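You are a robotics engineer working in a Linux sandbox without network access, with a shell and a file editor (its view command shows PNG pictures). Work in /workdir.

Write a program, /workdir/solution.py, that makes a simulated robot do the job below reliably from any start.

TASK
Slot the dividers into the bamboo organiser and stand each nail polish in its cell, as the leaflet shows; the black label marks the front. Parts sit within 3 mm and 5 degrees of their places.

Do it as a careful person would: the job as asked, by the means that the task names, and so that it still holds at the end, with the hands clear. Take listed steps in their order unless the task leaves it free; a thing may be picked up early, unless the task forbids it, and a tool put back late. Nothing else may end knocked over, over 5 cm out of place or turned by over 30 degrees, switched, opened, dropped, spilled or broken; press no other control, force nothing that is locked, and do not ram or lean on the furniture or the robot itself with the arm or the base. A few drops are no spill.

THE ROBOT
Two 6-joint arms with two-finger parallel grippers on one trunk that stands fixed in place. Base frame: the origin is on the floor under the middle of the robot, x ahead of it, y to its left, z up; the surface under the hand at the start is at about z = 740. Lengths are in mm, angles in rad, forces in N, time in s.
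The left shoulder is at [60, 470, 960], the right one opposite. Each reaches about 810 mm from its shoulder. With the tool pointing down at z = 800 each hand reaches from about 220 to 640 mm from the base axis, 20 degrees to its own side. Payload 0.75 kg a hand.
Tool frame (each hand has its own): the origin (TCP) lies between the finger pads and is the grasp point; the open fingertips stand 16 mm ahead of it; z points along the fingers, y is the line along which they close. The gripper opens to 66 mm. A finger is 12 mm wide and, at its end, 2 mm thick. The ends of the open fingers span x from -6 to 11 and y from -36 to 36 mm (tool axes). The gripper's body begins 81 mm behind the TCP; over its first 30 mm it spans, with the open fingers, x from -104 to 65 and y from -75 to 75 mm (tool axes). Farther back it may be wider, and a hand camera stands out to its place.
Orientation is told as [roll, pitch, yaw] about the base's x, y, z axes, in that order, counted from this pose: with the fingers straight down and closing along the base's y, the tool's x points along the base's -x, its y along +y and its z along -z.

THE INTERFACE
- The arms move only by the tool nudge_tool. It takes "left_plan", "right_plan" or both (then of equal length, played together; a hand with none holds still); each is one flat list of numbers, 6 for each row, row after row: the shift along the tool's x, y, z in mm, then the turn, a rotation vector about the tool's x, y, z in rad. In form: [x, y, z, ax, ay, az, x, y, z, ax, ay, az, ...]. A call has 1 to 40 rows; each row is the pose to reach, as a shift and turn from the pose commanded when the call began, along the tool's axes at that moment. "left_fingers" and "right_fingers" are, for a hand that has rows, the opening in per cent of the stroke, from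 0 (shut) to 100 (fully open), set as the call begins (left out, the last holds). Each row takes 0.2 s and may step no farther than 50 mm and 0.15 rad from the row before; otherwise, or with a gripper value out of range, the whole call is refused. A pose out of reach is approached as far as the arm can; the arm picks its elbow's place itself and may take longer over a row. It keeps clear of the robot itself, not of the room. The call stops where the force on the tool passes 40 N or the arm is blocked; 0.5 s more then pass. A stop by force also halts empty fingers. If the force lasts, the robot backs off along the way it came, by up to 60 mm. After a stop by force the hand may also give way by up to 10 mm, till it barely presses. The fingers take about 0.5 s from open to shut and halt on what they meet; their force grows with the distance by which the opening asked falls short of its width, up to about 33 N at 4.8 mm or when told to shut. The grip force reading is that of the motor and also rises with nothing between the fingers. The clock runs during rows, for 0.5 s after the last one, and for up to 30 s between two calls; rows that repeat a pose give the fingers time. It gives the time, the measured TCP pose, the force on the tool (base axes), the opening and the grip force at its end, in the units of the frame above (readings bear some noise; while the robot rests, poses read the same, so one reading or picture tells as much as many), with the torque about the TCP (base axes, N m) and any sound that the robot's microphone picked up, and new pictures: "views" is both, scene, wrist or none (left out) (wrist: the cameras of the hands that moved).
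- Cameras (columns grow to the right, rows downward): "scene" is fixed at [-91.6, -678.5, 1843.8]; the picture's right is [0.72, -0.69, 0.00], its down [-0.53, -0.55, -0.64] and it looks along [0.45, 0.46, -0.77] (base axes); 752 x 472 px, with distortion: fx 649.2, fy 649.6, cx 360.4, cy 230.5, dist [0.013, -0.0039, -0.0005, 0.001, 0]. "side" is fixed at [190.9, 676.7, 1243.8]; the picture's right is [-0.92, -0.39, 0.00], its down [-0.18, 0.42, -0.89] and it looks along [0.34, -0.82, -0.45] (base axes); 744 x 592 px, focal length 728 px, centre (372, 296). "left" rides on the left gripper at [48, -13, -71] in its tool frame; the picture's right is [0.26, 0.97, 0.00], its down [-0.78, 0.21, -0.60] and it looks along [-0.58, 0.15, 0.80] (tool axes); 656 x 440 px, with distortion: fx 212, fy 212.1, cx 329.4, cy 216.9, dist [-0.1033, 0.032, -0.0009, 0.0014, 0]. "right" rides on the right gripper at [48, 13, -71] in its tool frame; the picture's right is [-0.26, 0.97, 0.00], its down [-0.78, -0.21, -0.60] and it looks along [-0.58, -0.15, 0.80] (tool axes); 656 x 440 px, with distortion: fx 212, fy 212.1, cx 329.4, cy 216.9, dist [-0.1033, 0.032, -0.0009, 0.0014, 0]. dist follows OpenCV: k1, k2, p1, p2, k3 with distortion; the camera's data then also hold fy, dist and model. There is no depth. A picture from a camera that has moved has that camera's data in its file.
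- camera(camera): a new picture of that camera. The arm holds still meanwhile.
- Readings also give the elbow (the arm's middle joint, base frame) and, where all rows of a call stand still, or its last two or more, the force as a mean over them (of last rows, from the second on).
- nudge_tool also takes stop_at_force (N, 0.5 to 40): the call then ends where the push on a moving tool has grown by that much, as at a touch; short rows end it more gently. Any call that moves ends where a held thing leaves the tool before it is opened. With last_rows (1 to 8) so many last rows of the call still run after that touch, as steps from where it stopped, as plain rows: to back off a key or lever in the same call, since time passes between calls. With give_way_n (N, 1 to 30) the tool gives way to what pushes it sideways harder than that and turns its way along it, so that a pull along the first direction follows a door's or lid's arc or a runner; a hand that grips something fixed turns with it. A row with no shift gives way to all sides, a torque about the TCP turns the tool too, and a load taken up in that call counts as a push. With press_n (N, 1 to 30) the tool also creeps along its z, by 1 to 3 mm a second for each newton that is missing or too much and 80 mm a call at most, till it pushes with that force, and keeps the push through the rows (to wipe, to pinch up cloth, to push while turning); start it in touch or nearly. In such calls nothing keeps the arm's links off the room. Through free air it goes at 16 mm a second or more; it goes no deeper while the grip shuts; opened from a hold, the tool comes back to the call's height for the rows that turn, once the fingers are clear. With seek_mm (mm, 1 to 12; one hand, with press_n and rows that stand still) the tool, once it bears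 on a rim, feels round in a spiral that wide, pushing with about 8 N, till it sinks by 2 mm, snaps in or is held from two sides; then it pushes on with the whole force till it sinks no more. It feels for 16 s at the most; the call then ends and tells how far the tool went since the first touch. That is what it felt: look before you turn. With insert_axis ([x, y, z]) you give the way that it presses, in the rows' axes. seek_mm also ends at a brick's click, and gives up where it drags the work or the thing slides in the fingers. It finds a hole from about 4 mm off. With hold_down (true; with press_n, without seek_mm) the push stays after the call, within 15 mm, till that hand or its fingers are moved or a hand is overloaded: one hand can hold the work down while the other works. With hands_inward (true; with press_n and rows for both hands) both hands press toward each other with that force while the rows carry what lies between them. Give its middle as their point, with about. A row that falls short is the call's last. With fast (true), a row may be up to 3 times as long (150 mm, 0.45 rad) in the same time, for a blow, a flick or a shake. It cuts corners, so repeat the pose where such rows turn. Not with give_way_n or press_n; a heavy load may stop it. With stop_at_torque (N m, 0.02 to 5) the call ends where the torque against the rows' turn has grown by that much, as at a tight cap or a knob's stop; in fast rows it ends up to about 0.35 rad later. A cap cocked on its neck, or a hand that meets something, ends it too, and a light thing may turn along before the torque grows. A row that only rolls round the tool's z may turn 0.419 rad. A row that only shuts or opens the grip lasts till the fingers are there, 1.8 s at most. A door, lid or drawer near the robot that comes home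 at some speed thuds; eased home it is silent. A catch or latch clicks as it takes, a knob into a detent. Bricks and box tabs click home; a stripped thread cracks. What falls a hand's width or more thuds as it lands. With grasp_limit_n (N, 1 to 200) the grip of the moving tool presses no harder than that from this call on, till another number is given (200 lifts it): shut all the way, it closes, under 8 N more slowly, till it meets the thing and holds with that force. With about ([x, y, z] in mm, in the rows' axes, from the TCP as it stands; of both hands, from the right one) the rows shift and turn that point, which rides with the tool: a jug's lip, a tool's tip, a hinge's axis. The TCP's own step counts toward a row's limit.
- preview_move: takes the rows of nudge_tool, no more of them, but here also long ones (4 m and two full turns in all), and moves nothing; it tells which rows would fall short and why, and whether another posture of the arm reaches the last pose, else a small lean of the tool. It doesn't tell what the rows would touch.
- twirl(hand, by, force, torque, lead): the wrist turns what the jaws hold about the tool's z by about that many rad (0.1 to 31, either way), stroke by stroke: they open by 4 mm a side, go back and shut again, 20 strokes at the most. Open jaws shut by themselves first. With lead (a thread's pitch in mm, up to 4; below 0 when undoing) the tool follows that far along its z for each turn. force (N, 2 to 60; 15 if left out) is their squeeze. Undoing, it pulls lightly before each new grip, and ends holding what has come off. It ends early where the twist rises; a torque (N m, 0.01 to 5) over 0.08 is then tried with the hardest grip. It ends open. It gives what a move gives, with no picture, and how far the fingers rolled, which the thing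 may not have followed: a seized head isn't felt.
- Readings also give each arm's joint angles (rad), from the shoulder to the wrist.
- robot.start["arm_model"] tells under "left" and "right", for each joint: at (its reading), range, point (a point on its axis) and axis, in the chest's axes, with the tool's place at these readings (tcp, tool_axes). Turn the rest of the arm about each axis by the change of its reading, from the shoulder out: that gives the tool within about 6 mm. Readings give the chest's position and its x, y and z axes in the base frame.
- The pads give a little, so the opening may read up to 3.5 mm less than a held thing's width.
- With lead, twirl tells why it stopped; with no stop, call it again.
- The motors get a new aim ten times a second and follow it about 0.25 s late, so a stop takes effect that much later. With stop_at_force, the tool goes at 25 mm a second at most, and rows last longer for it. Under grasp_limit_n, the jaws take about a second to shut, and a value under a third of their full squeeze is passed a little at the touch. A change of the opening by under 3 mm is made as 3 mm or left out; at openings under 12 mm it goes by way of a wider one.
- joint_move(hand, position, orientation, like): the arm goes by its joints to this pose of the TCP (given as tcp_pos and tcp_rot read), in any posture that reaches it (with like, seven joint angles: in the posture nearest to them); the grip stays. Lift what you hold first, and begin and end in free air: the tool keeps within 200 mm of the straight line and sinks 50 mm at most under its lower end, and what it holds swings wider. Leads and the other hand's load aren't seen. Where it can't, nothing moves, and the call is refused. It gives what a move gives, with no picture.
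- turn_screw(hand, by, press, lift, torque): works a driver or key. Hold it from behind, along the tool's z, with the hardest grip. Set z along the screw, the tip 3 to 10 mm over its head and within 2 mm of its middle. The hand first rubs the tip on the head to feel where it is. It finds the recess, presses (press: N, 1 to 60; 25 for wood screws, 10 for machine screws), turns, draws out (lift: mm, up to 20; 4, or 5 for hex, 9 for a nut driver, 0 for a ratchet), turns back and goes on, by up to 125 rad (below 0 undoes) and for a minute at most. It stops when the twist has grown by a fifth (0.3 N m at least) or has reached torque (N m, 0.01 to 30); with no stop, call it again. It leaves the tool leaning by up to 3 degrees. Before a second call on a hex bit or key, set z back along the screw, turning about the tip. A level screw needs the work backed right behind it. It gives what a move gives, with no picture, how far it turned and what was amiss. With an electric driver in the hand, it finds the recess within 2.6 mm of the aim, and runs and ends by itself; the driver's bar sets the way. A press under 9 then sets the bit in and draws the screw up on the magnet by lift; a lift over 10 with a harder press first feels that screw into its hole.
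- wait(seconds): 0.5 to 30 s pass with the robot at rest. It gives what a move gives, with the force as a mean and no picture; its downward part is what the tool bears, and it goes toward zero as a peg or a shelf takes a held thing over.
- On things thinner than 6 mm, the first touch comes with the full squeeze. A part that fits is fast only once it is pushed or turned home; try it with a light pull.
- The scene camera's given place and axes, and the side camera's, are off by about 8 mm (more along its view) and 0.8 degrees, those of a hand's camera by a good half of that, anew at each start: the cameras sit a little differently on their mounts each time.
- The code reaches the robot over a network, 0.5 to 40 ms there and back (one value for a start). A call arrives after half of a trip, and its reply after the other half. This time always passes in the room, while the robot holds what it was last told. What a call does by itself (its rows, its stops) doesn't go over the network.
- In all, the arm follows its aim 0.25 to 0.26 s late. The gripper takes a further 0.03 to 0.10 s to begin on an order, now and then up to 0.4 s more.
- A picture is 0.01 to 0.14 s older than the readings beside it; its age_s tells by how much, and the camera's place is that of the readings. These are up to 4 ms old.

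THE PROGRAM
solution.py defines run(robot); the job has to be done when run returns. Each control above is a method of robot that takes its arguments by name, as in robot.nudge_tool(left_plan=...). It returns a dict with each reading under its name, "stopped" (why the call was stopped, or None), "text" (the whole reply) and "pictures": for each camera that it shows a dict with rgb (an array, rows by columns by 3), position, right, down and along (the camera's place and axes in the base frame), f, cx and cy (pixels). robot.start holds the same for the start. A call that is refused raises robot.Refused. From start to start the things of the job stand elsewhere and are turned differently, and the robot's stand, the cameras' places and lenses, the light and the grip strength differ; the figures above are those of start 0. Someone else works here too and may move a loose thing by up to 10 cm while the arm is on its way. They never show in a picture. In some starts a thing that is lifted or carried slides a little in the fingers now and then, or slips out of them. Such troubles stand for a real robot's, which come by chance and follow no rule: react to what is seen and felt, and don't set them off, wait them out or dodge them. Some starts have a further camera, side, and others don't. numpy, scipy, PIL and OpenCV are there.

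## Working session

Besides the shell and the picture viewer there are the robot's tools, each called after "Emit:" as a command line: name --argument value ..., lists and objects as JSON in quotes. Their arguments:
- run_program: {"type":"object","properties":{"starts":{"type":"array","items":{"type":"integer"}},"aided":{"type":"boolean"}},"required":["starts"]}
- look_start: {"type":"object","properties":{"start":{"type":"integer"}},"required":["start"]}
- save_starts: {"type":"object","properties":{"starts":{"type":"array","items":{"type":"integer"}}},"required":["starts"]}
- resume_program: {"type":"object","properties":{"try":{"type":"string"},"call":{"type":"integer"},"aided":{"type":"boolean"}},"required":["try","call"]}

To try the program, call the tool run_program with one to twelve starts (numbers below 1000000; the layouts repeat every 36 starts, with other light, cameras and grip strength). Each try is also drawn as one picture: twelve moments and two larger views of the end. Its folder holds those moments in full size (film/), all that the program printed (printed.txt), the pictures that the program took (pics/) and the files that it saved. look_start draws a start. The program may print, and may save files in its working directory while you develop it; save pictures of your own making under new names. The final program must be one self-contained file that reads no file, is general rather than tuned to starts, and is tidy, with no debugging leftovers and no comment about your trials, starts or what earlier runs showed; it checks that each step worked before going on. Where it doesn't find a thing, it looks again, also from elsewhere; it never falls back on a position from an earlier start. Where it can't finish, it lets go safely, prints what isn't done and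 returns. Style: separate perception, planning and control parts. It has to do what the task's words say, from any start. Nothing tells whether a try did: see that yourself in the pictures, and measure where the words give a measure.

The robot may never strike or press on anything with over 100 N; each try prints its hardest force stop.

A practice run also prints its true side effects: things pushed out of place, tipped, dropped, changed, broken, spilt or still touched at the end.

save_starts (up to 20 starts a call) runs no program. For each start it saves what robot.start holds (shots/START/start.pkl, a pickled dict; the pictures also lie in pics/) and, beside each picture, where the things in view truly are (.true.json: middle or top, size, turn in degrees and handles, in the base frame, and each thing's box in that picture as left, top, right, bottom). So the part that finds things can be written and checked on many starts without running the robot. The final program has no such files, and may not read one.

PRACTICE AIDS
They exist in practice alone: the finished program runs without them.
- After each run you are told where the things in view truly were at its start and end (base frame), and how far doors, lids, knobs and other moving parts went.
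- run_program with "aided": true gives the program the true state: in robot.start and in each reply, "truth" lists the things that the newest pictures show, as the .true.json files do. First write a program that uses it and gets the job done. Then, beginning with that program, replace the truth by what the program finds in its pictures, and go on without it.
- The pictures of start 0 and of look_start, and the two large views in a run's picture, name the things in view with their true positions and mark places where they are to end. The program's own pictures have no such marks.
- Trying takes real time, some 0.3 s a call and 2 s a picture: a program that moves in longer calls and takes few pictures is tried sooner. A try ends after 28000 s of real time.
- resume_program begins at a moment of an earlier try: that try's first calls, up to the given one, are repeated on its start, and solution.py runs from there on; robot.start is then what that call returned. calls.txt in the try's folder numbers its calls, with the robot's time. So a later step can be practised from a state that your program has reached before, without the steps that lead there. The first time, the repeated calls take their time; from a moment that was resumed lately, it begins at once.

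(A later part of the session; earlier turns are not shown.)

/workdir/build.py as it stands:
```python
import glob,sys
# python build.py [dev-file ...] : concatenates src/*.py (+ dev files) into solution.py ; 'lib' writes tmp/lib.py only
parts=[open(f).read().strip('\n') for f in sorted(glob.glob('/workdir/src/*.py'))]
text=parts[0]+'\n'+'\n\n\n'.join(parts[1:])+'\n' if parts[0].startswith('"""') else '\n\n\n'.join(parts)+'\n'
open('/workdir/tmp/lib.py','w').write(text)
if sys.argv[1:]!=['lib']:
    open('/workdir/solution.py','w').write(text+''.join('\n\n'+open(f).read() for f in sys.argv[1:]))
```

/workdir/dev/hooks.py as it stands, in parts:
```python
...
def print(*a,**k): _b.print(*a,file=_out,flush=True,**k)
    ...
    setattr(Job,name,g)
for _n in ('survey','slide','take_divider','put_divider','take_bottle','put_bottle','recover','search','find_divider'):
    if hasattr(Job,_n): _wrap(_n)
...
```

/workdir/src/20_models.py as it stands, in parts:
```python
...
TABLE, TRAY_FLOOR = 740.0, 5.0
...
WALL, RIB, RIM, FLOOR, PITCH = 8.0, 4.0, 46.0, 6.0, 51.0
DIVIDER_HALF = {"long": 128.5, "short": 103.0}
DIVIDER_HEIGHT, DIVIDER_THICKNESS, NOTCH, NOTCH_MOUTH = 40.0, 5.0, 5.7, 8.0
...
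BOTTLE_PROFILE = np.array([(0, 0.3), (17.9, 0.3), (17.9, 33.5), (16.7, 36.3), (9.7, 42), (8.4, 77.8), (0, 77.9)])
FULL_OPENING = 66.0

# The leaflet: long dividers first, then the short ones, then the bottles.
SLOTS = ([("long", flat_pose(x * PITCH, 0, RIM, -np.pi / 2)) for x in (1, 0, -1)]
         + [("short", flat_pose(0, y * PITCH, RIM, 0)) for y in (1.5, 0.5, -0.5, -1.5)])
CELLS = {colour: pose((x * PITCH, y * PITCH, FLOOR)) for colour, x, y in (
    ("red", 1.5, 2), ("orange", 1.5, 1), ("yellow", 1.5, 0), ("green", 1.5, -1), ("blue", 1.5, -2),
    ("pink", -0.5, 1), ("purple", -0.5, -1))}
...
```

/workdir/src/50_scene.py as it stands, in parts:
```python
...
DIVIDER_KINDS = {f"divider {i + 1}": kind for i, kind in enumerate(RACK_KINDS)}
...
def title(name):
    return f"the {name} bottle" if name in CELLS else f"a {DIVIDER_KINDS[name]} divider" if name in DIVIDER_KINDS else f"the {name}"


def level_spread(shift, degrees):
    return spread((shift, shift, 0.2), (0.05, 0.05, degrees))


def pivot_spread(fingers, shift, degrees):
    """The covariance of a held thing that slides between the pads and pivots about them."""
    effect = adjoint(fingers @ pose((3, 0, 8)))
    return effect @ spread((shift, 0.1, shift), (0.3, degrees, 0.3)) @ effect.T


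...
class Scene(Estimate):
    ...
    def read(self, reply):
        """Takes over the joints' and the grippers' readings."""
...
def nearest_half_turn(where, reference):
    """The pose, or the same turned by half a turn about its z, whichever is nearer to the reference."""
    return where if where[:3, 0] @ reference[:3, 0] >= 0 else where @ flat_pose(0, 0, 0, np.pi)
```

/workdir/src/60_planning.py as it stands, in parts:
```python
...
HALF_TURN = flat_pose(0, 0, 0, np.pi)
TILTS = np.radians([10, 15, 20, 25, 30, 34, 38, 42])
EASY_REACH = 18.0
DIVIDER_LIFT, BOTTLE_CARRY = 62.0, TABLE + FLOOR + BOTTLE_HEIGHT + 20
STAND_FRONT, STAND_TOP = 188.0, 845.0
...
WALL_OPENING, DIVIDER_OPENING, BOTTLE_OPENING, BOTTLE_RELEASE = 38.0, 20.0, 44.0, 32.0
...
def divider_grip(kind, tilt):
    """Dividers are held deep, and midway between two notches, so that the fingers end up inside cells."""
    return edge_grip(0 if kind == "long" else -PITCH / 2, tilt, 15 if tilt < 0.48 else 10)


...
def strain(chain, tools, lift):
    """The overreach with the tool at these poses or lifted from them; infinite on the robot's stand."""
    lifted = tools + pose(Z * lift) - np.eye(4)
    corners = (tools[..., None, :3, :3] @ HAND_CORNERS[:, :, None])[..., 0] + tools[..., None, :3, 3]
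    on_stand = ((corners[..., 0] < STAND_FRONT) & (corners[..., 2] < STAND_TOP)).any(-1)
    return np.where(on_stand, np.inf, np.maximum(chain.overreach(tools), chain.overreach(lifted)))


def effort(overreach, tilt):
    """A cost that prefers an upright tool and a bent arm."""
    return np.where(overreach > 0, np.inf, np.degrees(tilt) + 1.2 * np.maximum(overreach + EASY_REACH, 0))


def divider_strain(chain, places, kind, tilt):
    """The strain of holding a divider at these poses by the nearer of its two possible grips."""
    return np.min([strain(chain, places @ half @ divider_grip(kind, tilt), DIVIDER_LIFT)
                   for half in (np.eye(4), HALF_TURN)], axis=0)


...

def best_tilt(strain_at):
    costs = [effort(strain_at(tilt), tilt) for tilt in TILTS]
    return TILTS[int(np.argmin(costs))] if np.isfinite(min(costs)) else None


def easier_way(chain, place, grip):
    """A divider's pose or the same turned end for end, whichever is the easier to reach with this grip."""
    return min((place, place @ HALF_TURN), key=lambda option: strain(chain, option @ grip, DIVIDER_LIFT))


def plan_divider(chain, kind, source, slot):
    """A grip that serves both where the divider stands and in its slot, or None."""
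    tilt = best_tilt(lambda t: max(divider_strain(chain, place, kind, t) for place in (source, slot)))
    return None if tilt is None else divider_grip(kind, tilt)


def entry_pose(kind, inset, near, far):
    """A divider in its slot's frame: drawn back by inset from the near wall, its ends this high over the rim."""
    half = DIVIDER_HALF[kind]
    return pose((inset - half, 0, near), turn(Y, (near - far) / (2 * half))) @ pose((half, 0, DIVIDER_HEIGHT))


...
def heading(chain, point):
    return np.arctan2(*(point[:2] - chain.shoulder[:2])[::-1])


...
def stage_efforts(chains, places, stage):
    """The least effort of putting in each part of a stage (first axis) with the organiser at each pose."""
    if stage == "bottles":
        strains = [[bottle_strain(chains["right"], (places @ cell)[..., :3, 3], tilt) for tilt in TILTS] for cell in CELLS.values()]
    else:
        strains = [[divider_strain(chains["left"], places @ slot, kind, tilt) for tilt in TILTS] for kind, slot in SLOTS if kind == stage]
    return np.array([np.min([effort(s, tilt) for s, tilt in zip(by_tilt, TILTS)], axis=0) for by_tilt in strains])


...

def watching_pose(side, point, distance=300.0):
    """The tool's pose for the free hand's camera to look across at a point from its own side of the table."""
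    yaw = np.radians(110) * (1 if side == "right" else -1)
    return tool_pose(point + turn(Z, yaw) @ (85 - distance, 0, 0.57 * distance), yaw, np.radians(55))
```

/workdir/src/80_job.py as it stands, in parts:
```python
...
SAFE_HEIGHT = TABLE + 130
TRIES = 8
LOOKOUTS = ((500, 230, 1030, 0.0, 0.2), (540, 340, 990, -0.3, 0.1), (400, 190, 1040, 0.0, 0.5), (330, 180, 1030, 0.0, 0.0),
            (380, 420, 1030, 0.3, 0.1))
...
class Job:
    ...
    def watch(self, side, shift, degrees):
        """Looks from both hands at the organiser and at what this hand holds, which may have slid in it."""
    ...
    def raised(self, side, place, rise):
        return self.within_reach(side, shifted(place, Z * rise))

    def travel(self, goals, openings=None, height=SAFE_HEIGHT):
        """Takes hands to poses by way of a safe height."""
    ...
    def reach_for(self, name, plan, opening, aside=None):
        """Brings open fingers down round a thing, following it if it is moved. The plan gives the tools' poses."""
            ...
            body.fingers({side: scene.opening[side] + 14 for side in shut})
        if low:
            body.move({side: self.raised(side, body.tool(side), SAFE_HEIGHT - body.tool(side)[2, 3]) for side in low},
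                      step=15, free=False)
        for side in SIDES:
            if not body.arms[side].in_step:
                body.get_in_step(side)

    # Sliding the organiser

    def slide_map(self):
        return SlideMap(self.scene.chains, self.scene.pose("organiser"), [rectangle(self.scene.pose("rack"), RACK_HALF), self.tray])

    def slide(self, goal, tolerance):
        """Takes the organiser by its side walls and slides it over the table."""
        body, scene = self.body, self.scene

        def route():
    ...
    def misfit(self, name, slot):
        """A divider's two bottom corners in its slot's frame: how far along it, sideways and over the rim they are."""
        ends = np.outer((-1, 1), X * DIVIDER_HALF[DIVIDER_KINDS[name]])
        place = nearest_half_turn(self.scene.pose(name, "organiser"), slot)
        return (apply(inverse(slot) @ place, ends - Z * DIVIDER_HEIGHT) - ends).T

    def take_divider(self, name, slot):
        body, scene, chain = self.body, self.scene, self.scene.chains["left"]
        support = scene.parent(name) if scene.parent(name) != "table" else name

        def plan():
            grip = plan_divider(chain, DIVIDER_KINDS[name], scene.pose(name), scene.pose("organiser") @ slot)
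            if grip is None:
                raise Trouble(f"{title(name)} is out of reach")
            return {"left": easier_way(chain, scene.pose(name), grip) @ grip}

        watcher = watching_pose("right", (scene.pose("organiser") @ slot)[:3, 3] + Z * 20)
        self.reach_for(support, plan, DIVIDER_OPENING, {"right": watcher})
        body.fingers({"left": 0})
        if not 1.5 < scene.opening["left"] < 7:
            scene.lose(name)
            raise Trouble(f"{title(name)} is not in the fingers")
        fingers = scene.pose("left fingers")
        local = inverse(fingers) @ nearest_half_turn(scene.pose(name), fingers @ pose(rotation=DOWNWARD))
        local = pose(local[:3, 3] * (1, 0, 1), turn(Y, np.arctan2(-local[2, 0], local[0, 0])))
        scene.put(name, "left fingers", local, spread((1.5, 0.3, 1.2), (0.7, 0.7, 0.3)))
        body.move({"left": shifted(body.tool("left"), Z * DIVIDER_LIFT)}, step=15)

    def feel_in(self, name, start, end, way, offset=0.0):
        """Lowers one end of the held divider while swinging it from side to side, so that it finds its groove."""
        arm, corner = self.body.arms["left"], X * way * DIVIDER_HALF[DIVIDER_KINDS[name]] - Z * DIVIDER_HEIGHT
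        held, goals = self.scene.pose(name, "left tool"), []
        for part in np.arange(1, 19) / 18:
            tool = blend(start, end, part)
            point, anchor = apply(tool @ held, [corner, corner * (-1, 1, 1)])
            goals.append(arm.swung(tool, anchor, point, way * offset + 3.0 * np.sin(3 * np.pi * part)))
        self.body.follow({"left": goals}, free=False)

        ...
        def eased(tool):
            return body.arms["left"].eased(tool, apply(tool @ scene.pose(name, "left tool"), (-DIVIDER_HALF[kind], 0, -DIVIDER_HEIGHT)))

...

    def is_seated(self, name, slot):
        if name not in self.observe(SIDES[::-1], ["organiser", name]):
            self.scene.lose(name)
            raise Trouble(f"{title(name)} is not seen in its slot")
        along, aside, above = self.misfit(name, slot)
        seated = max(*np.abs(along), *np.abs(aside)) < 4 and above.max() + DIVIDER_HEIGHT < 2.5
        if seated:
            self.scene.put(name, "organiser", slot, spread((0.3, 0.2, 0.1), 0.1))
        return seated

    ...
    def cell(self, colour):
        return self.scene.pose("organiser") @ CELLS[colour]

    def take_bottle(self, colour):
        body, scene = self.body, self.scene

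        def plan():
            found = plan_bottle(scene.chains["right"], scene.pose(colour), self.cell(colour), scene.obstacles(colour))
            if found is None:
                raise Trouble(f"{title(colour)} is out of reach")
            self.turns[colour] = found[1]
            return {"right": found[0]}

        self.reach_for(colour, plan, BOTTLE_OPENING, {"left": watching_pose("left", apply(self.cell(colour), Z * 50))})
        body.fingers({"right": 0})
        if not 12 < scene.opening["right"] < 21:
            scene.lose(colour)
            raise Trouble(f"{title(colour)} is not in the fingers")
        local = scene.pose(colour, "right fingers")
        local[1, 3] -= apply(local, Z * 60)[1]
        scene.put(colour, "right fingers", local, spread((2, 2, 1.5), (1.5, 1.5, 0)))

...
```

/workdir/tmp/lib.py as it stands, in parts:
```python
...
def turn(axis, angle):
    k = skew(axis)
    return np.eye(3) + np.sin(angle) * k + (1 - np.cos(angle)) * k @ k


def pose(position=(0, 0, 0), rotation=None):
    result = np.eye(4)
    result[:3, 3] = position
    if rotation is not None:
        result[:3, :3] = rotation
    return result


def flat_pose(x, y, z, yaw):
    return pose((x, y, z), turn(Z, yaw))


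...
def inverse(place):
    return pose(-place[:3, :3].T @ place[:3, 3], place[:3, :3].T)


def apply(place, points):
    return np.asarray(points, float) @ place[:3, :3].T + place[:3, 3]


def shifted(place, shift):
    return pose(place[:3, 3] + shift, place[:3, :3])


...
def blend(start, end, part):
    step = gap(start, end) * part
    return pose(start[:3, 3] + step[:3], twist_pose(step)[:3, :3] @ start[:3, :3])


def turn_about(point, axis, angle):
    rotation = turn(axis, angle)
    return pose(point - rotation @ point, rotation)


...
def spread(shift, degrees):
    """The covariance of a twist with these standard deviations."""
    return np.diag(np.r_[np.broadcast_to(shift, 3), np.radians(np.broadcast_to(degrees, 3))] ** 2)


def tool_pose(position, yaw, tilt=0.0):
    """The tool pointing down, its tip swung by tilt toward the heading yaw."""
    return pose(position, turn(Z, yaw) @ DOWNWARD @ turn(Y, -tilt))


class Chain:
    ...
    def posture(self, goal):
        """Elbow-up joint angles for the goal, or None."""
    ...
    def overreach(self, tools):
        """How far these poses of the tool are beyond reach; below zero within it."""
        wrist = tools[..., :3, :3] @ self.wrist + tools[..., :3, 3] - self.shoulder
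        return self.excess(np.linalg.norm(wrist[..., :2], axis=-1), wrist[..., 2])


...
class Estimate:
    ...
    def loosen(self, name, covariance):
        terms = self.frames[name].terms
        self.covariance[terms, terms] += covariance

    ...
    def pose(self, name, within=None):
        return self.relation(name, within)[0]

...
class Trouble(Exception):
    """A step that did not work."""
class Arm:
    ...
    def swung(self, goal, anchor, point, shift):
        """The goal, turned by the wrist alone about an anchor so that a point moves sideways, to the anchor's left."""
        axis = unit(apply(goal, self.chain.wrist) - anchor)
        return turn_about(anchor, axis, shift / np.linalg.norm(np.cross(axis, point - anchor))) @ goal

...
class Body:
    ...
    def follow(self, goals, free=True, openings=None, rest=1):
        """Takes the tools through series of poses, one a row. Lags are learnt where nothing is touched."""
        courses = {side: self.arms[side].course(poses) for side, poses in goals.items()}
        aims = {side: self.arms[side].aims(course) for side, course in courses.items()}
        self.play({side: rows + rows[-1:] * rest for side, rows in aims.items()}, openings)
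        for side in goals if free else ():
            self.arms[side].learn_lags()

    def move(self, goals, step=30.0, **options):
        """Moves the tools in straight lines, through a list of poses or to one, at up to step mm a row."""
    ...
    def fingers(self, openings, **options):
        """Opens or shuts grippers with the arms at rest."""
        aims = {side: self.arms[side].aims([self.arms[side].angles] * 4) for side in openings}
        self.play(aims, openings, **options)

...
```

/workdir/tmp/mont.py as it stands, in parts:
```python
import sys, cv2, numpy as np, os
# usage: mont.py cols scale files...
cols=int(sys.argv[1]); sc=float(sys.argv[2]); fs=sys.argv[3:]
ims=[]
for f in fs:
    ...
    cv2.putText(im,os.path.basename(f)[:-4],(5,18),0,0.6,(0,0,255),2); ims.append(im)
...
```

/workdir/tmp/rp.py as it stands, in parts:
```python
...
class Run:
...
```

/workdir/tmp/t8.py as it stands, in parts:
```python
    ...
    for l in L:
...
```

```bash
cd /workdir && grep -n "take_divider" -A3 runs/021_start6/dbg.txt | sed -n '17,28p' | cut -c1-100; python tmp/mont.py 2 1 runs/021_start6/d165.jpg runs/021_start6/d191.jpg
```

```text
102-   [113] left : rack 0.96/893 s0.6 
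103-   [115] left : rack 0.93/763 s0.9 
104-[119] t=207 put_divider divider 1
--
124:[137] t=235 take_divider divider 3
125-   [139] left : rack 0.96/678 s0.6 
126-   [141] left : rack 0.96/689 s0.5 
127-[145] t=250 put_divider divider 3
--
147:[163] t=277 take_divider divider 5
148-   [165] left : rack 0.96/440 s0.8 
149-   [167] left : rack 0.95/495 s0.8 
```

View /workdir/tmp/a.png

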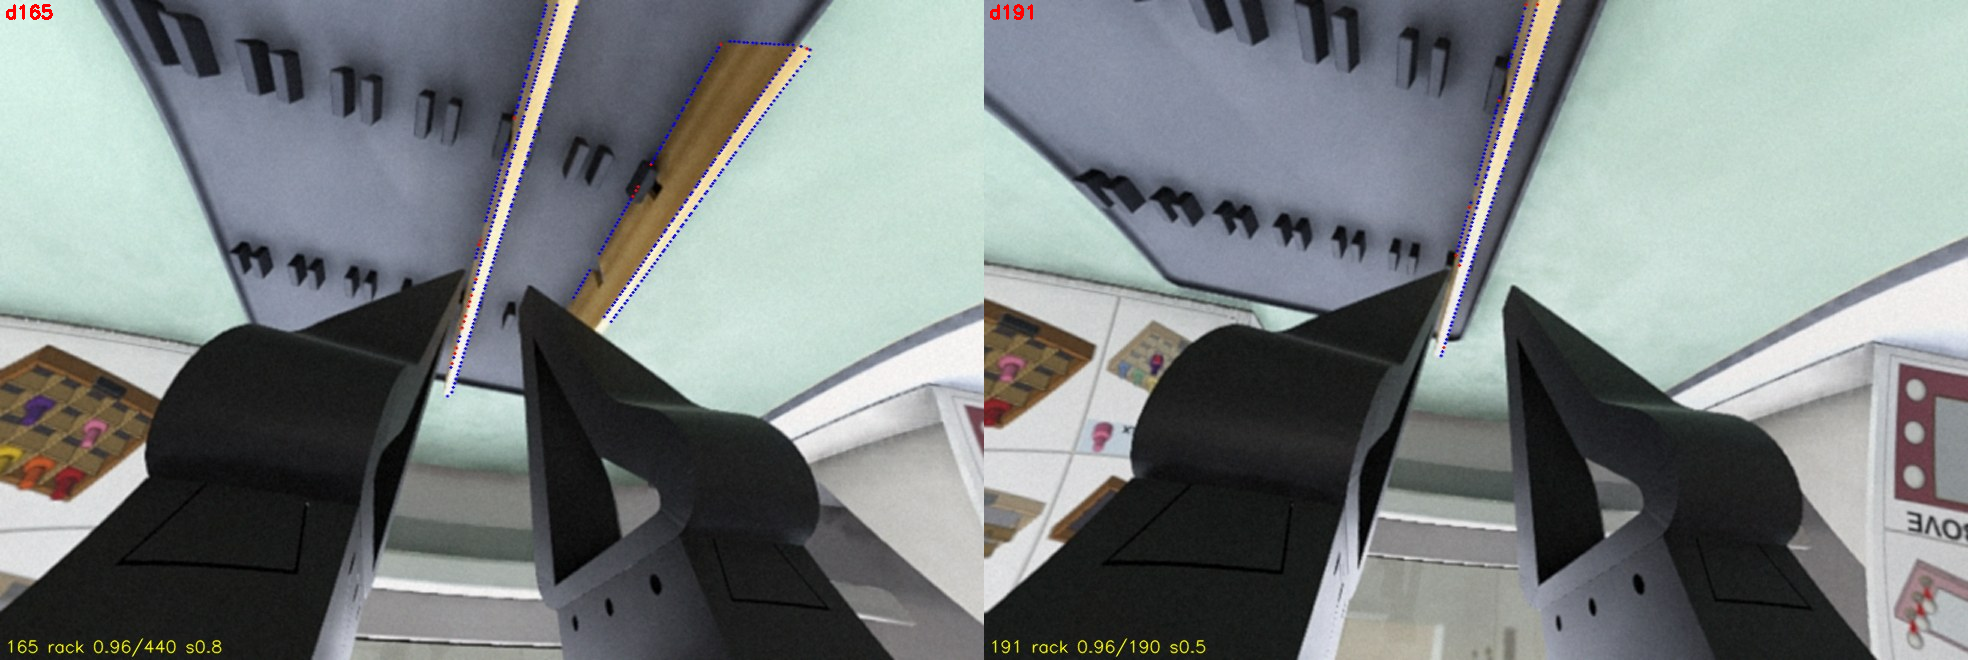

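```bash
cd /workdir && python - <<'EOF'
p='src/60_planning.py'; s=open(p).read()
a=s.index('def watching_pose')
s=s[:a]+'''def watching_pose(chain, point, line=None):
    """The tool's pose for the free hand's camera to look at a point from its own side, and well across a line there."""
    options = []
    for degrees, distance, tilt in itertools.product(range(50, 161, 10), (300, 250), (55, 40, 25)):
        yaw = -np.sign(chain.shoulder[1]) * np.radians(degrees)
        eye = point + turn(Z, yaw) @ (-distance, 0, 0.57 * distance)
        tool = tool_pose(eye, yaw, np.radians(tilt)) @ pose((-48, 0, 71))
        cramped = (max(chain.overreach(tool) + 15, 0) + max(eye[0] - 620, 0)
                   + max(270 - np.linalg.norm(apply(tool, chain.wrist) - chain.shoulder), 0))
        lengthwise = 0 if line is None else max(0.64 - abs(line @ turn(Z, yaw) @ Y), 0)
        options.append((abs(degrees - 110) / 10 - distance / 25 - tilt / 10 + cramped + 40 * lengthwise, tool))
    return next(tool for _, tool in sorted(options, key=lambda option: option[0]) if chain.posture(tool) is not None)
'''
s=s.replace('''def best_tilt(strain_at):
    costs = [effort(strain_at(tilt), tilt) for tilt in TILTS]
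    return TILTS[int(np.argmin(costs))] if np.isfinite(min(costs)) else None


''','')
s=s.replace('''def easier_way(chain, place, grip):
    """A divider's pose or the same turned end for end, whichever is the easier to reach with this grip."""
    return min((place, place @ HALF_TURN), key=lambda option: strain(chain, option @ grip, DIVIDER_LIFT))


def plan_divider(chain, kind, source, slot):
    """A grip that serves both where the divider stands and in its slot, or None."""
    tilt = best_tilt(lambda t: max(divider_strain(chain, place, kind, t) for place in (source, slot)))
    return None if tilt is None else divider_grip(kind, tilt)
''','''def facing_away(chain, place):
    """A divider's pose or the same turned end for end, whichever points away from the shoulder."""
    return nearest_half_turn(place, flat_pose(0, 0, 0, heading(chain, place[:3, 3])))


def plan_divider(chain, kind, places):
    """A grip that serves for the divider at all these poses, or None."""
    costs = [effort(max(divider_strain(chain, place, kind, tilt) for place in places), tilt) for tilt in DIVIDER_TILTS]
    return divider_grip(kind, DIVIDER_TILTS[int(np.argmin(costs))]) if np.isfinite(min(costs)) else None


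def tilt_of(grip):
    return np.arctan2(grip[0, 2], -grip[2, 2])
''')
s=s.replace('''    """The strain of holding a divider at these poses by the nearer of its two possible grips."""
    return np.min([strain(chain, places @ half @ divider_grip(kind, tilt), DIVIDER_LIFT)
                   for half in (np.eye(4), HALF_TURN)], axis=0)
''','''    """The strain of holding a divider at these poses, with the tool facing away from the shoulder."""
    away = ((places[..., :2, 3] - chain.shoulder[:2]) * places[..., :2, 0]).sum(-1) >= 0
    return strain(chain, np.where(away[..., None, None], places, places @ HALF_TURN) @ divider_grip(kind, tilt), DIVIDER_LIFT)
''')
s=s.replace('''EASY_REACH = 18.0
''','''DIVIDER_TILTS = TILTS[:6]
EASY_REACH = 18.0
''')
s=s.replace('''for tilt in TILTS] for kind, slot in SLOTS if kind == stage]''','''for tilt in DIVIDER_TILTS]
                   for kind, slot in SLOTS if kind == stage]''')
open(p,'w').write(s)

p='src/80_job.py'; s=open(p).read()
s=s.replace('''            grip = plan_divider(chain, DIVIDER_KINDS[name], scene.pose(name), scene.pose("organiser") @ slot)
''','''            grip = plan_divider(chain, DIVIDER_KINDS[name], [scene.pose(name), scene.pose("organiser") @ slot])
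''')
s=s.replace('''            return {"left": easier_way(chain, scene.pose(name), grip) @ grip}

        watcher = watching_pose("right", (scene.pose("organiser") @ slot)[:3, 3] + Z * 20)
        self.reach_for(support, plan, DIVIDER_OPENING, {"right": watcher})
''','''            return {"left": facing_away(chain, scene.pose(name)) @ grip}

        self.reach_for(support, plan, DIVIDER_OPENING, self.slot_watcher(slot))
''')
a=s.index('    def feel_in('); b=s.index('    def is_seated(')
s=s[:a]+'''    def slot_watcher(self, slot):
        place = self.scene.pose("organiser") @ slot
        return {"right": watching_pose(self.scene.chains["right"], place[:3, 3] + Z * 20, place[:3, 0])}

    def entry(self, name, slot, inset, near, far):
        """The tool's pose that holds the divider at its slot: so far from the near wall, its ends this high."""
        return self.scene.pose("organiser") @ slot @ entry_pose(DIVIDER_KINDS[name], inset, near, far) @ self.scene.pose("left tool", name)

    def level(self, name, slot):
        """Turns a divider that has pivoted back between the pads, by setting its low end down on the organiser's wall."""
        body, scene, kind = self.body, self.scene, DIVIDER_KINDS[name]
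        place, held = scene.pose("organiser") @ slot, scene.pose("left tool", name)
        grip = plan_divider(scene.chains["left"], kind, [place])
        pivot = 0 if grip is None else tilt_of(grip) - tilt_of(held)
        if abs(pivot) < np.radians(3):
            self.set_down("left")
            raise Trouble(f"{title(name)} cannot be brought to its slot as it is held")
        wanted = turn_about(apply(held, PAD_MIDDLE), Y, -pivot) @ held
        pressed = place @ entry_pose(kind, -8 * np.sign(pivot), -3, -3) @ wanted
        above = self.raised("left", pressed, 160 * abs(pivot) + 15)
        self.travel({"left": above})
        body.move({"left": pressed}, step=6, free=False)
        body.move({"left": above}, step=15)
        scene.place(name, "left fingers", body.tool("left") @ inverse(wanted), HELD_DIVIDER)

    def hover(self, name, slot):
        """Brings the held divider over its slot, near end low, and sees how it lies in the fingers."""
        for _ in range(4):
            tools = np.array([self.entry(name, slot, *spot) for spot in ((INSET, 0, SLOPE), (0, -DIVIDER_HEIGHT, -DIVIDER_HEIGHT))])
            if strain(self.scene.chains["left"], tools, 0).max() > 0 or not -0.05 < tilt_of(self.scene.pose("left tool", name)) < 0.65:
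                self.level(name, slot)
            self.travel({"left": self.raised("left", self.entry(name, slot, INSET, 24, 24 + SLOPE), 10), **self.slot_watcher(slot)},
                        height=TABLE + RIM + 60)
            self.body.move({"left": self.raised("left", self.entry(name, slot, INSET, 24, 24 + SLOPE), 0)}, step=8)
            self.watch("left", 6, 4)
            if np.abs(self.misfit(name, slot) - [(INSET, INSET), (0, 0), (24, 24 + SLOPE)]).max() < 8:
                return
        raise Trouble(f"{title(name)} does not come over its slot")

    def feel_in(self, name, start, end, way, offset=0.0):
        """Moves the held divider while swinging one of its ends from side to side, so that this finds its groove."""
        arm, corner = self.body.arms["left"], X * way * DIVIDER_HALF[DIVIDER_KINDS[name]] - Z * DIVIDER_HEIGHT
        held, goals = self.scene.pose(name, "left tool"), []
        for part in np.arange(1, 19) / 18:
            tool = blend(start, end, part)
            point, anchor = apply(tool @ held, [corner, corner * (-1, 1, 1)])
            goals.append(arm.swung(tool, anchor, point, way * offset + 3.0 * np.sin(3 * np.pi * part)))
        self.body.follow({"left": goals}, free=False)

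    def put_divider(self, name, slot):
        """Sets the near end into its groove and draws it against the wall, then lowers the far end into its own."""
        body, scene = self.body, self.scene
        slot = inverse(scene.pose("organiser")) @ facing_away(scene.chains["left"], scene.pose("organiser") @ slot)
        self.hover(name, slot)
        for height in (12, 4):
            tool = self.entry(name, slot, INSET, height, height + SLOPE)
            corner = apply(tool @ scene.pose(name, "left tool"), (-DIVIDER_HALF[DIVIDER_KINDS[name]], 0, -DIVIDER_HEIGHT))
            tool = body.arms["left"].eased(tool, corner)
            body.move({"left": tool}, step=6)
        inside = shifted(tool, -12 * Z)
        self.feel_in(name, tool, inside, -1)
        self.feel_in(name, inside, shifted(inside, -5 * Z - (INSET + 3.5) * (scene.pose("organiser") @ slot)[:3, 0]), -1)
        self.watch("left", 0.7, 3)
        _, aside, (near, far) = self.misfit(name, slot)
        if near > -3:
            raise Trouble(f"{title(name)} does not find its first groove")
        drop = max(far + 9, 6)
        self.feel_in(name, self.entry(name, slot, -2, near, far), self.entry(name, slot, -2, near - drop, far - drop), 1, -aside[1])
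        self.watch("left", 0.7, 3)
        above = self.misfit(name, slot)[2]
        if above.max() > -2.5:
            raise Trouble(f"{title(name)} does not find its second groove")
        depth = min(above.min(), -12)
        body.move({"left": [self.entry(name, slot, 0, depth, depth), self.entry(name, slot, 0, -41, -41)]}, step=6, free=False)
        scene.place(name, "organiser", scene.pose(name), spread((0.6, 0.4, 3), (0.3, 1.5, 0.2)))
        scene.loosen("organiser", level_spread(1.5, 0.5))
        body.fingers({"left": DIVIDER_OPENING})
        body.move({"left": self.raised("left", body.tool("left"), 80)}, step=20)

'''+s[b:]
s=s.replace('''        seated = max(*np.abs(along), *np.abs(aside)) < 4 and above.max() + DIVIDER_HEIGHT < 2.5''','''        seated = np.abs(along).max() < 10 and np.abs(aside).max() < 4 and above.max() + DIVIDER_HEIGHT < 2.5''')
s=s.replace('''spread((1.5, 0.3, 1.2), (0.7, 0.7, 0.3)))''','HELD_DIVIDER)')
s=s.replace('''TRIES = 8
''','''TRIES = 10
INSET, SLOPE = 3.0, 16.0
HELD_DIVIDER = spread((1.5, 0.3, 1.2), (0.7, 0.7, 0.3))
''')
s=s.replace('''watching_pose("left", apply(self.cell(colour), Z * 50))''','''watching_pose(scene.chains["left"], apply(self.cell(colour), Z * 50))''')
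s=s.replace('''    # Sliding the organiser
''','''    def set_down(self, side):
        raise Trouble("set_down missing")

    # Sliding the organiser
''')
open(p,'w').write(s)
p='src/20_models.py'; s=open(p).read()
s=s.replace('FULL_OPENING = 66.0\n','FULL_OPENING, PAD_MIDDLE = 66.0, np.array([3.0, 0, 8])\n')
open(p,'w').write(s)
p='src/50_scene.py'; s=open(p).read()
s=s.replace('pose((3, 0, 8))','pose(PAD_MIDDLE)')
open(p,'w').write(s)
EOF
sed -i "s/'survey','slide',/'survey','slide','level','set_down',/" dev/hooks.py
python build.py lib && cd tmp && cat > t13.py <<'EOF'
from rp import *
import time
r=Run('016_start1'); sc,v=r.scene(7); ch=sc.chains
for o in ((320,-40,0),(312,-104,-10),(328,-80,20),(360,-128,-70),(352,-72,-40),(296,8,0),(400,30,0),(450,60,-10),(540,60,0)):
    O=flat_pose(o[0],o[1],740,np.radians(o[2])); out=''
    t=time.time()
    for k,slot in SLOTS:
        P=O@slot; T=watching_pose(ch['right'],P[:3,3]+Z*20,P[:3,0]); eye=apply(T,(48,0,-71))
        out+=' %s%.0f/%.0f/%.0f'%(k[0],np.degrees(np.arctan2(T[1,2],T[0,2])),np.degrees(np.arccos(-T[2,2])),np.linalg.norm((eye-P[:3,3])[:2]))
    for c in ('red','blue','purple'):
        P=O@CELLS[c]; T=watching_pose(ch['left'],P[:3,3]+Z*50); eye=apply(T,(48,0,-71))
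        out+=' %s%.0f/%.0f/%.0f'%(c[0].upper(),np.degrees(np.arctan2(T[1,2],T[0,2])),np.degrees(np.arccos(-T[2,2])),np.linalg.norm((eye-P[:3,3])[:2]))
    print(o,out,'%.2f'%(time.time()-t))
EOF
python t13.py; sed -i 's/plan_divider(ch\[.left.\],kind,R@RACK_PLACES\[n\],cur@slot)/plan_divider(ch["left"],kind,[R@RACK_PLACES[n],cur@slot])/' plans.py; python plans.py | sed 's/|.*miss/miss/; s/np.float64//g' | cut -c1-200
```

```text
(320, -40, 0)  l130/40/300 l130/55/300 l130/55/300 s110/55/300 s110/55/300 s110/55/300 s110/55/300 R-110/55/300 B-110/55/300 P-110/55/300 0.08
(312, -104, -10)  l120/55/300 l120/55/300 l120/55/300 s110/55/300 s110/55/300 s110/55/300 s110/55/300 R-110/55/300 B-110/55/300 P-110/55/300 0.07
(328, -80, 20)  l70/25/300 l150/25/250 l150/40/300 s110/55/300 s110/55/300 s110/55/300 s110/55/300 R-110/55/300 B-110/55/300 P-110/55/300 0.08
(360, -128, -70)  l110/55/300 l110/55/300 l110/55/300 s70/55/300 s70/25/300 s150/40/250 s150/40/300 R-100/55/300 B-110/55/300 P-110/55/300 0.08
(352, -72, -40)  l110/55/300 l110/55/300 l110/55/300 s100/55/300 s100/55/300 s100/55/300 s100/55/300 R-110/55/300 B-110/55/300 P-110/55/300 0.09
(296, 8, 0)  l130/55/300 l130/55/300 l130/55/300 s110/55/300 s110/55/300 s110/55/300 s110/55/300 R-110/55/300 B-110/55/300 P-110/55/300 0.08
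(400, 30, 0)  l50/55/300 l120/55/300 l130/40/300 s110/55/300 s110/55/300 s110/55/300 s110/55/300 R-110/55/300 B-100/55/300 P-110/55/300 0.09
(450, 60, -10)  l50/55/300 l110/55/300 l120/55/300 s100/55/300 s110/55/300 s110/55/300 s110/55/300 R-100/55/300 B-100/55/300 P-110/55/300 0.08
(540, 60, 0)  l50/55/300 l50/55/300 l50/55/300 s90/55/300 s90/55/300 s100/55/300 s100/55/300 R-90/55/300 B-90/55/300 P-100/55/300 0.08
 0 [540.0, -140.0] long->(328,-72,15) 15/20 c8 short->(296,-8,0) 9/9 c14 miss 0 back 19/23 25 10 10 25 10 10 10 | 25/60/0/c0 20/30/-0/c0 20/10/-0/c0 20/20/0/c0 20/20/0/c0 20/50/0/c0 20/20/0/c0
 1 [(590.0), (-90.0)] long->(320,-16,-10) 20/20 c19 miss 0 back 20/20 20 10 10 15 10 10 20 | 25/60/0/c0 20/20/0/c0 20/20/0/c0 30/20/0/c0 20/20/0/c0 20/20/0/c0 20/20/0/c0
 2 [590.0, 60.0] long->(312,-8,-5) 21/22 c13 miss 0 back 21/22 10 10 10 10 10 10 15 | 25/60/0/c0 20/40/-0/c0 20/30/-0/c0 42/10/-0/c1 20/40/-0/c0 20/30/-0/c0 30/40/-0/c0
 3 [(540.0), (-40.0)] long->(320,-16,-10) 17/17 c20 miss 0 back 17/17 10 10 10 10 10 10 20 | 25/60/0/c0 20/40/-0/c0 20/20/0/c0 20/20/0/c0 20/30/-0/c0 20/20/0/c0 20/30/-0/c0
 5 [540.0, -90.0] long->(328,-24,-15) 17/17 c17 miss 0 back 17/17 15 10 10 10 10 10 20 | 25/50/0/c0 20/20/0/c0 20/30/-0/c0 20/20/0/c0 20/60/0/c0 20/40/-0/c0 20/40/-0/c0
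 9 [540.0, -140.0] long->(344,-72,30) 12/20 c11 short->(352,-80,-35) 16/16 c11 miss 0 back 17/17 15 15 15 15 10 15 30 | 20/30/-0/c0 20/20/0/c0 20/20/0/c0 20/20/0/c0 20/20/0/c0 20/40/-0/c0 20/30/-0/c0
11 [540.0, 10.0] long->(320,-16,-10) 17/17 c8 miss 0 back 17/17 10 10 10 10 10 10 20 | 25/60/0/c0 20/30/-0/c0 20/50/0/c0 25/30/-0/c0 20/40/-0/c0 20/30/-0/c0 20/30/-0/c0
13 [590.0, -40.0] long->(320,-16,-10) 20/20 c20 miss 0 back 20/20 15 10 10 15 10 10 20 | 25/60/0/c0 20/30/-0/c0 20/50/0/c0 34/20/0/c0 20/30/-0/c0 20/20/0/c0 20/20/0/c0
15 [(590.0), (10.0)] long->(320,-16,-10) 20/20 c20 miss 0 back 20/20 10 10 10 10 10 10 20 | 25/60/0/c0 20/40/-0/c0 20/30/-0/c0 38/10/-0/c0 20/30/-0/c0 20/60/0/c0 25/30/-0/c0
17 [540.0, -90.0] long->(336,-48,-20) 17/17 c16 miss 0 back 17/17 30 10 10 10 10 10 30 | 20/50/0/c0 20/30/-0/c0 20/20/0/c0 20/20/0/c0 20/50/0/c0 20/30/-0/c0 20/40/-0/c0
26 [540.0, -140.0] long->(328,-88,20) 15/22 c9 short->(368,-144,-65) 15/19 c6 miss 0 back 22/22 25 15 15 34 30 30 34 | 20/40/-0/c0 20/40/-0/c0 20/40/-0/c0 20/40/-0/c0 20/40/-0/c0 20/50/0/c0 20/80/-0/c
30 [540.0, 60.0] long->(312,-8,-10) 21/21 c6 miss 0 back 21/21 10 10 10 10 10 10 10 | 25/60/0/c0 20/60/0/c0 20/30/-0/c0 30/20/0/c0 20/40/-0/c0 20/40/-0/c0 20/30/-0/c0
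31 [540.0, -140.0] long->(344,-56,30) 14/20 c12 short->(296,-8,0) 9/9 c10 miss 0 back 20/25 20 10 10 20 10 10 10 | 25/60/0/c0 20/30/-0/c0 20/10/-0/c0 20/20/0/c0 20/20/0/c0 20/50/0/c0 20/20/0/c0
```

```bash
cd /workdir && python build.py dev/hooks.py && cat dev/opts.json
```

```text
{}
```

Emit:
run_program --starts '[36,62,45,53]' --aided true

```text
start 36: the program ran to its end; ended at 911 s after 549 calls; force stops 0; side effects: none; picture: runs/022_start36/film.png
truly, at the start (base frame, mm): long divider middle [565.0, 236.0, 765.0], turned 0.0 degrees; long divider middle [565.0, 170.0, 765.0], turned 0.0 degrees; long divider middle [565.0, 104.0, 765.0], turned 0.0 degrees; short divider middle [565.0, 269.0, 765.0], turned 0.0 degrees; short divider middle [565.0, 203.0, 765.0], turned 0.0 degrees; short divider middle [565.0, 137.0, 765.0], turned 0.0 degrees; short divider middle [565.0, 71.0, 765.0], turned 0.0 degrees; nail polish bottle middle [592.0, -437.0, 784.0], turned -90.0 degrees; nail polish bottle middle [528.0, -363.0, 784.0], turned -90.0 degrees; nail polish bottle middle [464.0, -437.0, 784.0], turned -90.0 degrees; nail polish bottle middle [656.0, -363.0, 784.0], turned -90.0 degrees; nail polish bottle middle [464.0, -363.0, 784.0], turned -90.0 degrees; nail polish bottle middle [528.0, -437.0, 784.0], turned -90.0 degrees; nail polish bottle middle [592.0, -363.0, 784.0], turned -90.0 degrees; divider tray middle [565.0, 170.0, 749.0], turned -90.0 degrees; bamboo organiser middle [540.0, -140.0, 763.0], turned -90.0 degrees
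truly, at the end (base frame, mm): long divider middle [484.0, -140.0, 766.0], turned -89.0 degrees; long divider middle [535.0, -140.0, 766.0], turned -89.0 degrees; long divider middle [586.0, -139.0, 766.0], turned -89.0 degrees; short divider middle [536.0, -217.0, 766.0], turned 1.0 degrees; short divider middle [535.0, -165.0, 766.0], turned 1.0 degrees; short divider middle [534.0, -114.0, 766.0], turned 1.0 degrees; short divider middle [535.0, -64.0, 766.0], turned 1.0 degrees; nail polish bottle middle [609.0, -37.0, 785.0], turned -94.0 degrees; nail polish bottle middle [612.0, -89.0, 785.0], turned -89.0 degrees; nail polish bottle middle [612.0, -138.0, 785.0], turned -89.0 degrees; nail polish bottle middle [612.0, -190.0, 785.0], turned -89.0 degrees; nail polish bottle middle [612.0, -241.0, 785.0], turned -89.0 degrees; nail polish bottle middle [510.0, -90.0, 785.0], turned -89.0 degrees; nail polish bottle middle [509.0, -191.0, 785.0], turned -86.0 degrees; bamboo organiser middle [535.0, -140.0, 763.0], turned -89.0 degrees; white tray middle [560.0, -400.0, 745.0], turned -90.0 degrees
[62] TROUBLE a long divider does not go all the way down
[85] TROUBLE a long divider does not find its second groove
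[99] TROUBLE a long divider does not find its second groove
[113] TROUBLE a long divider does not find its second groove
[127] TROUBLE a long divider does not find its second groove
[259] TROUBLE a short divider does not find its second groove
[338] TROUBLE the red bottle slipped out of the fingers
[404] TROUBLE the yellow bottle is not in the middle of its cell
[491] TROUBLE the purple bottle slipped out of the fingers
[549] TROUBLE the left hand cannot reach [ 500.  230. 1030.]
Not done: the left hand cannot reach [ 500.  230. 1030.]
calls 549 looks 200 real 981 cpu 63

start 62: the program ran to its end; ended at 446 s after 263 calls; force stops 0; side effects: none; picture: runs/022_start62/film.png
truly, at the start (base frame, mm): long divider middle [548.0, 223.0, 765.0], turned 2.0 degrees; long divider middle [550.0, 157.0, 765.0], turned 2.0 degrees; long divider middle [553.0, 91.0, 765.0], turned 2.0 degrees; short divider middle [546.0, 256.0, 765.0], turned 2.0 degrees; short divider middle [549.0, 190.0, 765.0], turned 2.0 degrees; short divider middle [551.0, 124.0, 765.0], turned 2.0 degrees; short divider middle [554.0, 58.0, 765.0], turned 2.0 degrees; nail polish bottle middle [592.0, -437.0, 784.0], turned -90.0 degrees; nail polish bottle middle [528.0, -363.0, 784.0], turned -90.0 degrees; nail polish bottle middle [464.0, -437.0, 784.0], turned -90.0 degrees; nail polish bottle middle [656.0, -363.0, 784.0], turned -90.0 degrees; nail polish bottle middle [464.0, -363.0, 784.0], turned -90.0 degrees; nail polish bottle middle [528.0, -437.0, 784.0], turned -90.0 degrees; nail polish bottle middle [592.0, -363.0, 784.0], turned -90.0 degrees; bamboo organiser middle [540.0, -140.0, 763.0], turned -90.0 degrees; divider tray middle [550.0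, 157.0, 749.0], turned -88.0 degrees
truly, at the end (base frame, mm): long divider middle [338.0, -90.0, 766.0], turned -153.0 degrees; long divider middle [361.0, -136.0, 766.0], turned -153.0 degrees; long divider middle [385.0, -181.0, 766.0], turned -153.0 degrees; short divider middle [293.0, -170.0, 773.0], turned -63.0 degrees; short divider middle [339.0, -148.0, 766.0], turned -63.0 degrees; short divider middle [384.0, -124.0, 766.0], turned -63.0 degrees; short divider middle [430.0, -101.0, 766.0], turned -63.0 degrees; nail polish bottle middle [592.0, -437.0, 784.0], turned -90.0 degrees; nail polish bottle middle [528.0, -363.0, 784.0], turned -90.0 degrees; nail polish bottle middle [464.0, -437.0, 784.0], turned -90.0 degrees; nail polish bottle middle [656.0, -363.0, 784.0], turned -90.0 degrees; nail polish bottle middle [464.0, -363.0, 784.0], turned -90.0 degrees; nail polish bottle middle [528.0, -437.0, 784.0], turned -90.0 degrees; nail polish bottle middle [592.0, -363.0, 784.0], turned -90.0 degrees; bamboo organiser middle [362.0, -136.0, 763.0], turned -153.0 degrees; white tray middle [560.0, -400.0, 745.0], turned -90.0 degrees
[244] TROUBLE a short divider does not go all the way down
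[247] TROUBLE the right hand cannot reach [ 258. -219.  849.]
[249] TROUBLE the right hand cannot reach [ 258. -219.  849.]
[251] TROUBLE the right hand cannot reach [ 258. -219.  849.]
[253] TROUBLE the right hand cannot reach [ 258. -219.  849.]
[255] TROUBLE the right hand cannot reach [ 258. -219.  849.]
[257] TROUBLE the right hand cannot reach [ 258. -219.  849.]
[259] TROUBLE the right hand cannot reach [ 258. -219.  849.]
[261] TROUBLE the right hand cannot reach [ 258. -219.  849.]
[263] TROUBLE the right hand cannot reach [ 258. -219.  849.]
Not done: the right hand cannot reach [ 258. -219.  849.]
calls 263 looks 114 real 583 cpu 51

start 45: the program ran to its end; ended at 802 s after 473 calls; force stops 0; side effects: none; picture: runs/022_start45/film.png
truly, at the start (base frame, mm): long divider middle [553.0, 249.0, 765.0], turned -1.0 degrees; long divider middle [552.0, 183.0, 765.0], turned -1.0 degrees; long divider middle [550.0, 117.0, 765.0], turned -1.0 degrees; short divider middle [554.0, 282.0, 765.0], turned -1.0 degrees; short divider middle [552.0, 216.0, 765.0], turned -1.0 degrees; short divider middle [551.0, 150.0, 765.0], turned -1.0 degrees; short divider middle [549.0, 84.0, 765.0], turned -1.0 degrees; nail polish bottle middle [592.0, -437.0, 784.0], turned -90.0 degrees; nail polish bottle middle [528.0, -363.0, 784.0], turned -90.0 degrees; nail polish bottle middle [464.0, -437.0, 784.0], turned -90.0 degrees; nail polish bottle middle [656.0, -363.0, 784.0], turned -90.0 degrees; nail polish bottle middle [464.0, -363.0, 784.0], turned -90.0 degrees; nail polish bottle middle [528.0, -437.0, 784.0], turned -90.0 degrees; nail polish bottle middle [592.0, -363.0, 784.0], turned -90.0 degrees; divider tray middle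 [552.0, 183.0, 749.0], turned -91.0 degrees; bamboo organiser middle [540.0, -140.0, 763.0], turned -90.0 degrees
truly, at the end (base frame, mm): long divider middle [484.0, -130.0, 766.0], turned -90.0 degrees; long divider middle [535.0, -130.0, 766.0], turned -90.0 degrees; long divider middle [586.0, -130.0, 766.0], turned -90.0 degrees; short divider middle [534.0, -207.0, 766.0], turned 0.0 degrees; short divider middle [534.0, -156.0, 766.0], turned 0.0 degrees; short divider middle [535.0, -104.0, 766.0], turned 0.0 degrees; short divider middle [534.0, -54.0, 766.0], turned 0.0 degrees; nail polish bottle middle [611.0, -28.0, 785.0], turned -91.0 degrees; nail polish bottle middle [610.0, -80.0, 785.0], turned -92.0 degrees; nail polish bottle middle [612.0, -131.0, 785.0], turned -91.0 degrees; nail polish bottle middle [612.0, -181.0, 785.0], turned -91.0 degrees; nail polish bottle middle [611.0, -233.0, 785.0], turned -91.0 degrees; nail polish bottle middle [509.0, -79.0, 785.0], turned -92.0 degrees; nail polish bottle middle [508.0, -182.0, 785.0], turned -91.0 degrees; bamboo organiser middle [535.0, -131.0, 763.0], turned -90.0 degrees; divider tray middle [552.0, 183.0, 749.0], turned -91.0 degrees
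[59] TROUBLE a long divider does not go all the way down
[109] TROUBLE a long divider does not find its second groove
[215] TROUBLE a short divider does not find its second groove
[229] TROUBLE a short divider does not find its second groove
[243] TROUBLE a short divider does not find its second groove
calls 473 looks 176 real 890 cpu 59

start 53: the program ran to its end; ended at 669 s after 393 calls; force stops 0; side effects: none; picture: runs/022_start53/film.png
truly, at the start (base frame, mm): long divider middle [555.0, 271.0, 765.0], turned -1.0 degrees; long divider middle [554.0, 205.0, 765.0], turned -1.0 degrees; long divider middle [553.0, 139.0, 765.0], turned -1.0 degrees; short divider middle [556.0, 304.0, 765.0], turned -1.0 degrees; short divider middle [555.0, 238.0, 765.0], turned -1.0 degrees; short divider middle [554.0, 172.0, 765.0], turned -1.0 degrees; short divider middle [553.0, 106.0, 765.0], turned -1.0 degrees; nail polish bottle middle [592.0, -387.0, 784.0], turned -90.0 degrees; nail polish bottle middle [528.0, -313.0, 784.0], turned -90.0 degrees; nail polish bottle middle [464.0, -387.0, 784.0], turned -90.0 degrees; nail polish bottle middle [656.0, -313.0, 784.0], turned -90.0 degrees; nail polish bottle middle [464.0, -313.0, 784.0], turned -90.0 degrees; nail polish bottle middle [528.0, -387.0, 784.0], turned -90.0 degrees; nail polish bottle middle [592.0, -313.0, 784.0], turned -90.0 degrees; divider tray middle [554.0, 205.0, 749.0], turned -91.0 degrees; bamboo organiser middle [540.0, -90.0, 763.0], turned -90.0 degrees
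truly, at the end (base frame, mm): long divider middle [485.0, -91.0, 766.0], turned -89.0 degrees; long divider middle [536.0, -91.0, 766.0], turned -89.0 degrees; long divider middle [587.0, -90.0, 766.0], turned -89.0 degrees; short divider middle [537.0, -167.0, 766.0], turned 1.0 degrees; short divider middle [537.0, -116.0, 766.0], turned 1.0 degrees; short divider middle [536.0, -65.0, 766.0], turned 1.0 degrees; short divider middle [536.0, -14.0, 766.0], turned 1.0 degrees; nail polish bottle middle [613.0, 12.0, 785.0], turned -90.0 degrees; nail polish bottle middle [614.0, -39.0, 785.0], turned -91.0 degrees; nail polish bottle middle [614.0, -90.0, 785.0], turned -89.0 degrees; nail polish bottle middle [614.0, -141.0, 785.0], turned -90.0 degrees; nail polish bottle middle [614.0, -193.0, 785.0], turned -89.0 degrees; nail polish bottle middle [512.0, -40.0, 785.0], turned -90.0 degrees; nail polish bottle middle [513.0, -143.0, 785.0], turned -90.0 degrees; divider tray middle [555.0, 205.0, 749.0], turned -91.0 degrees; bamboo organiser middle [537.0, -91.0, 763.0], turned -89.0 degrees
[66] TROUBLE a long divider does not find its second groove
[275] TROUBLE the yellow bottle is not in the middle of its cell
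calls 393 looks 140 real 753 cpu 46
```

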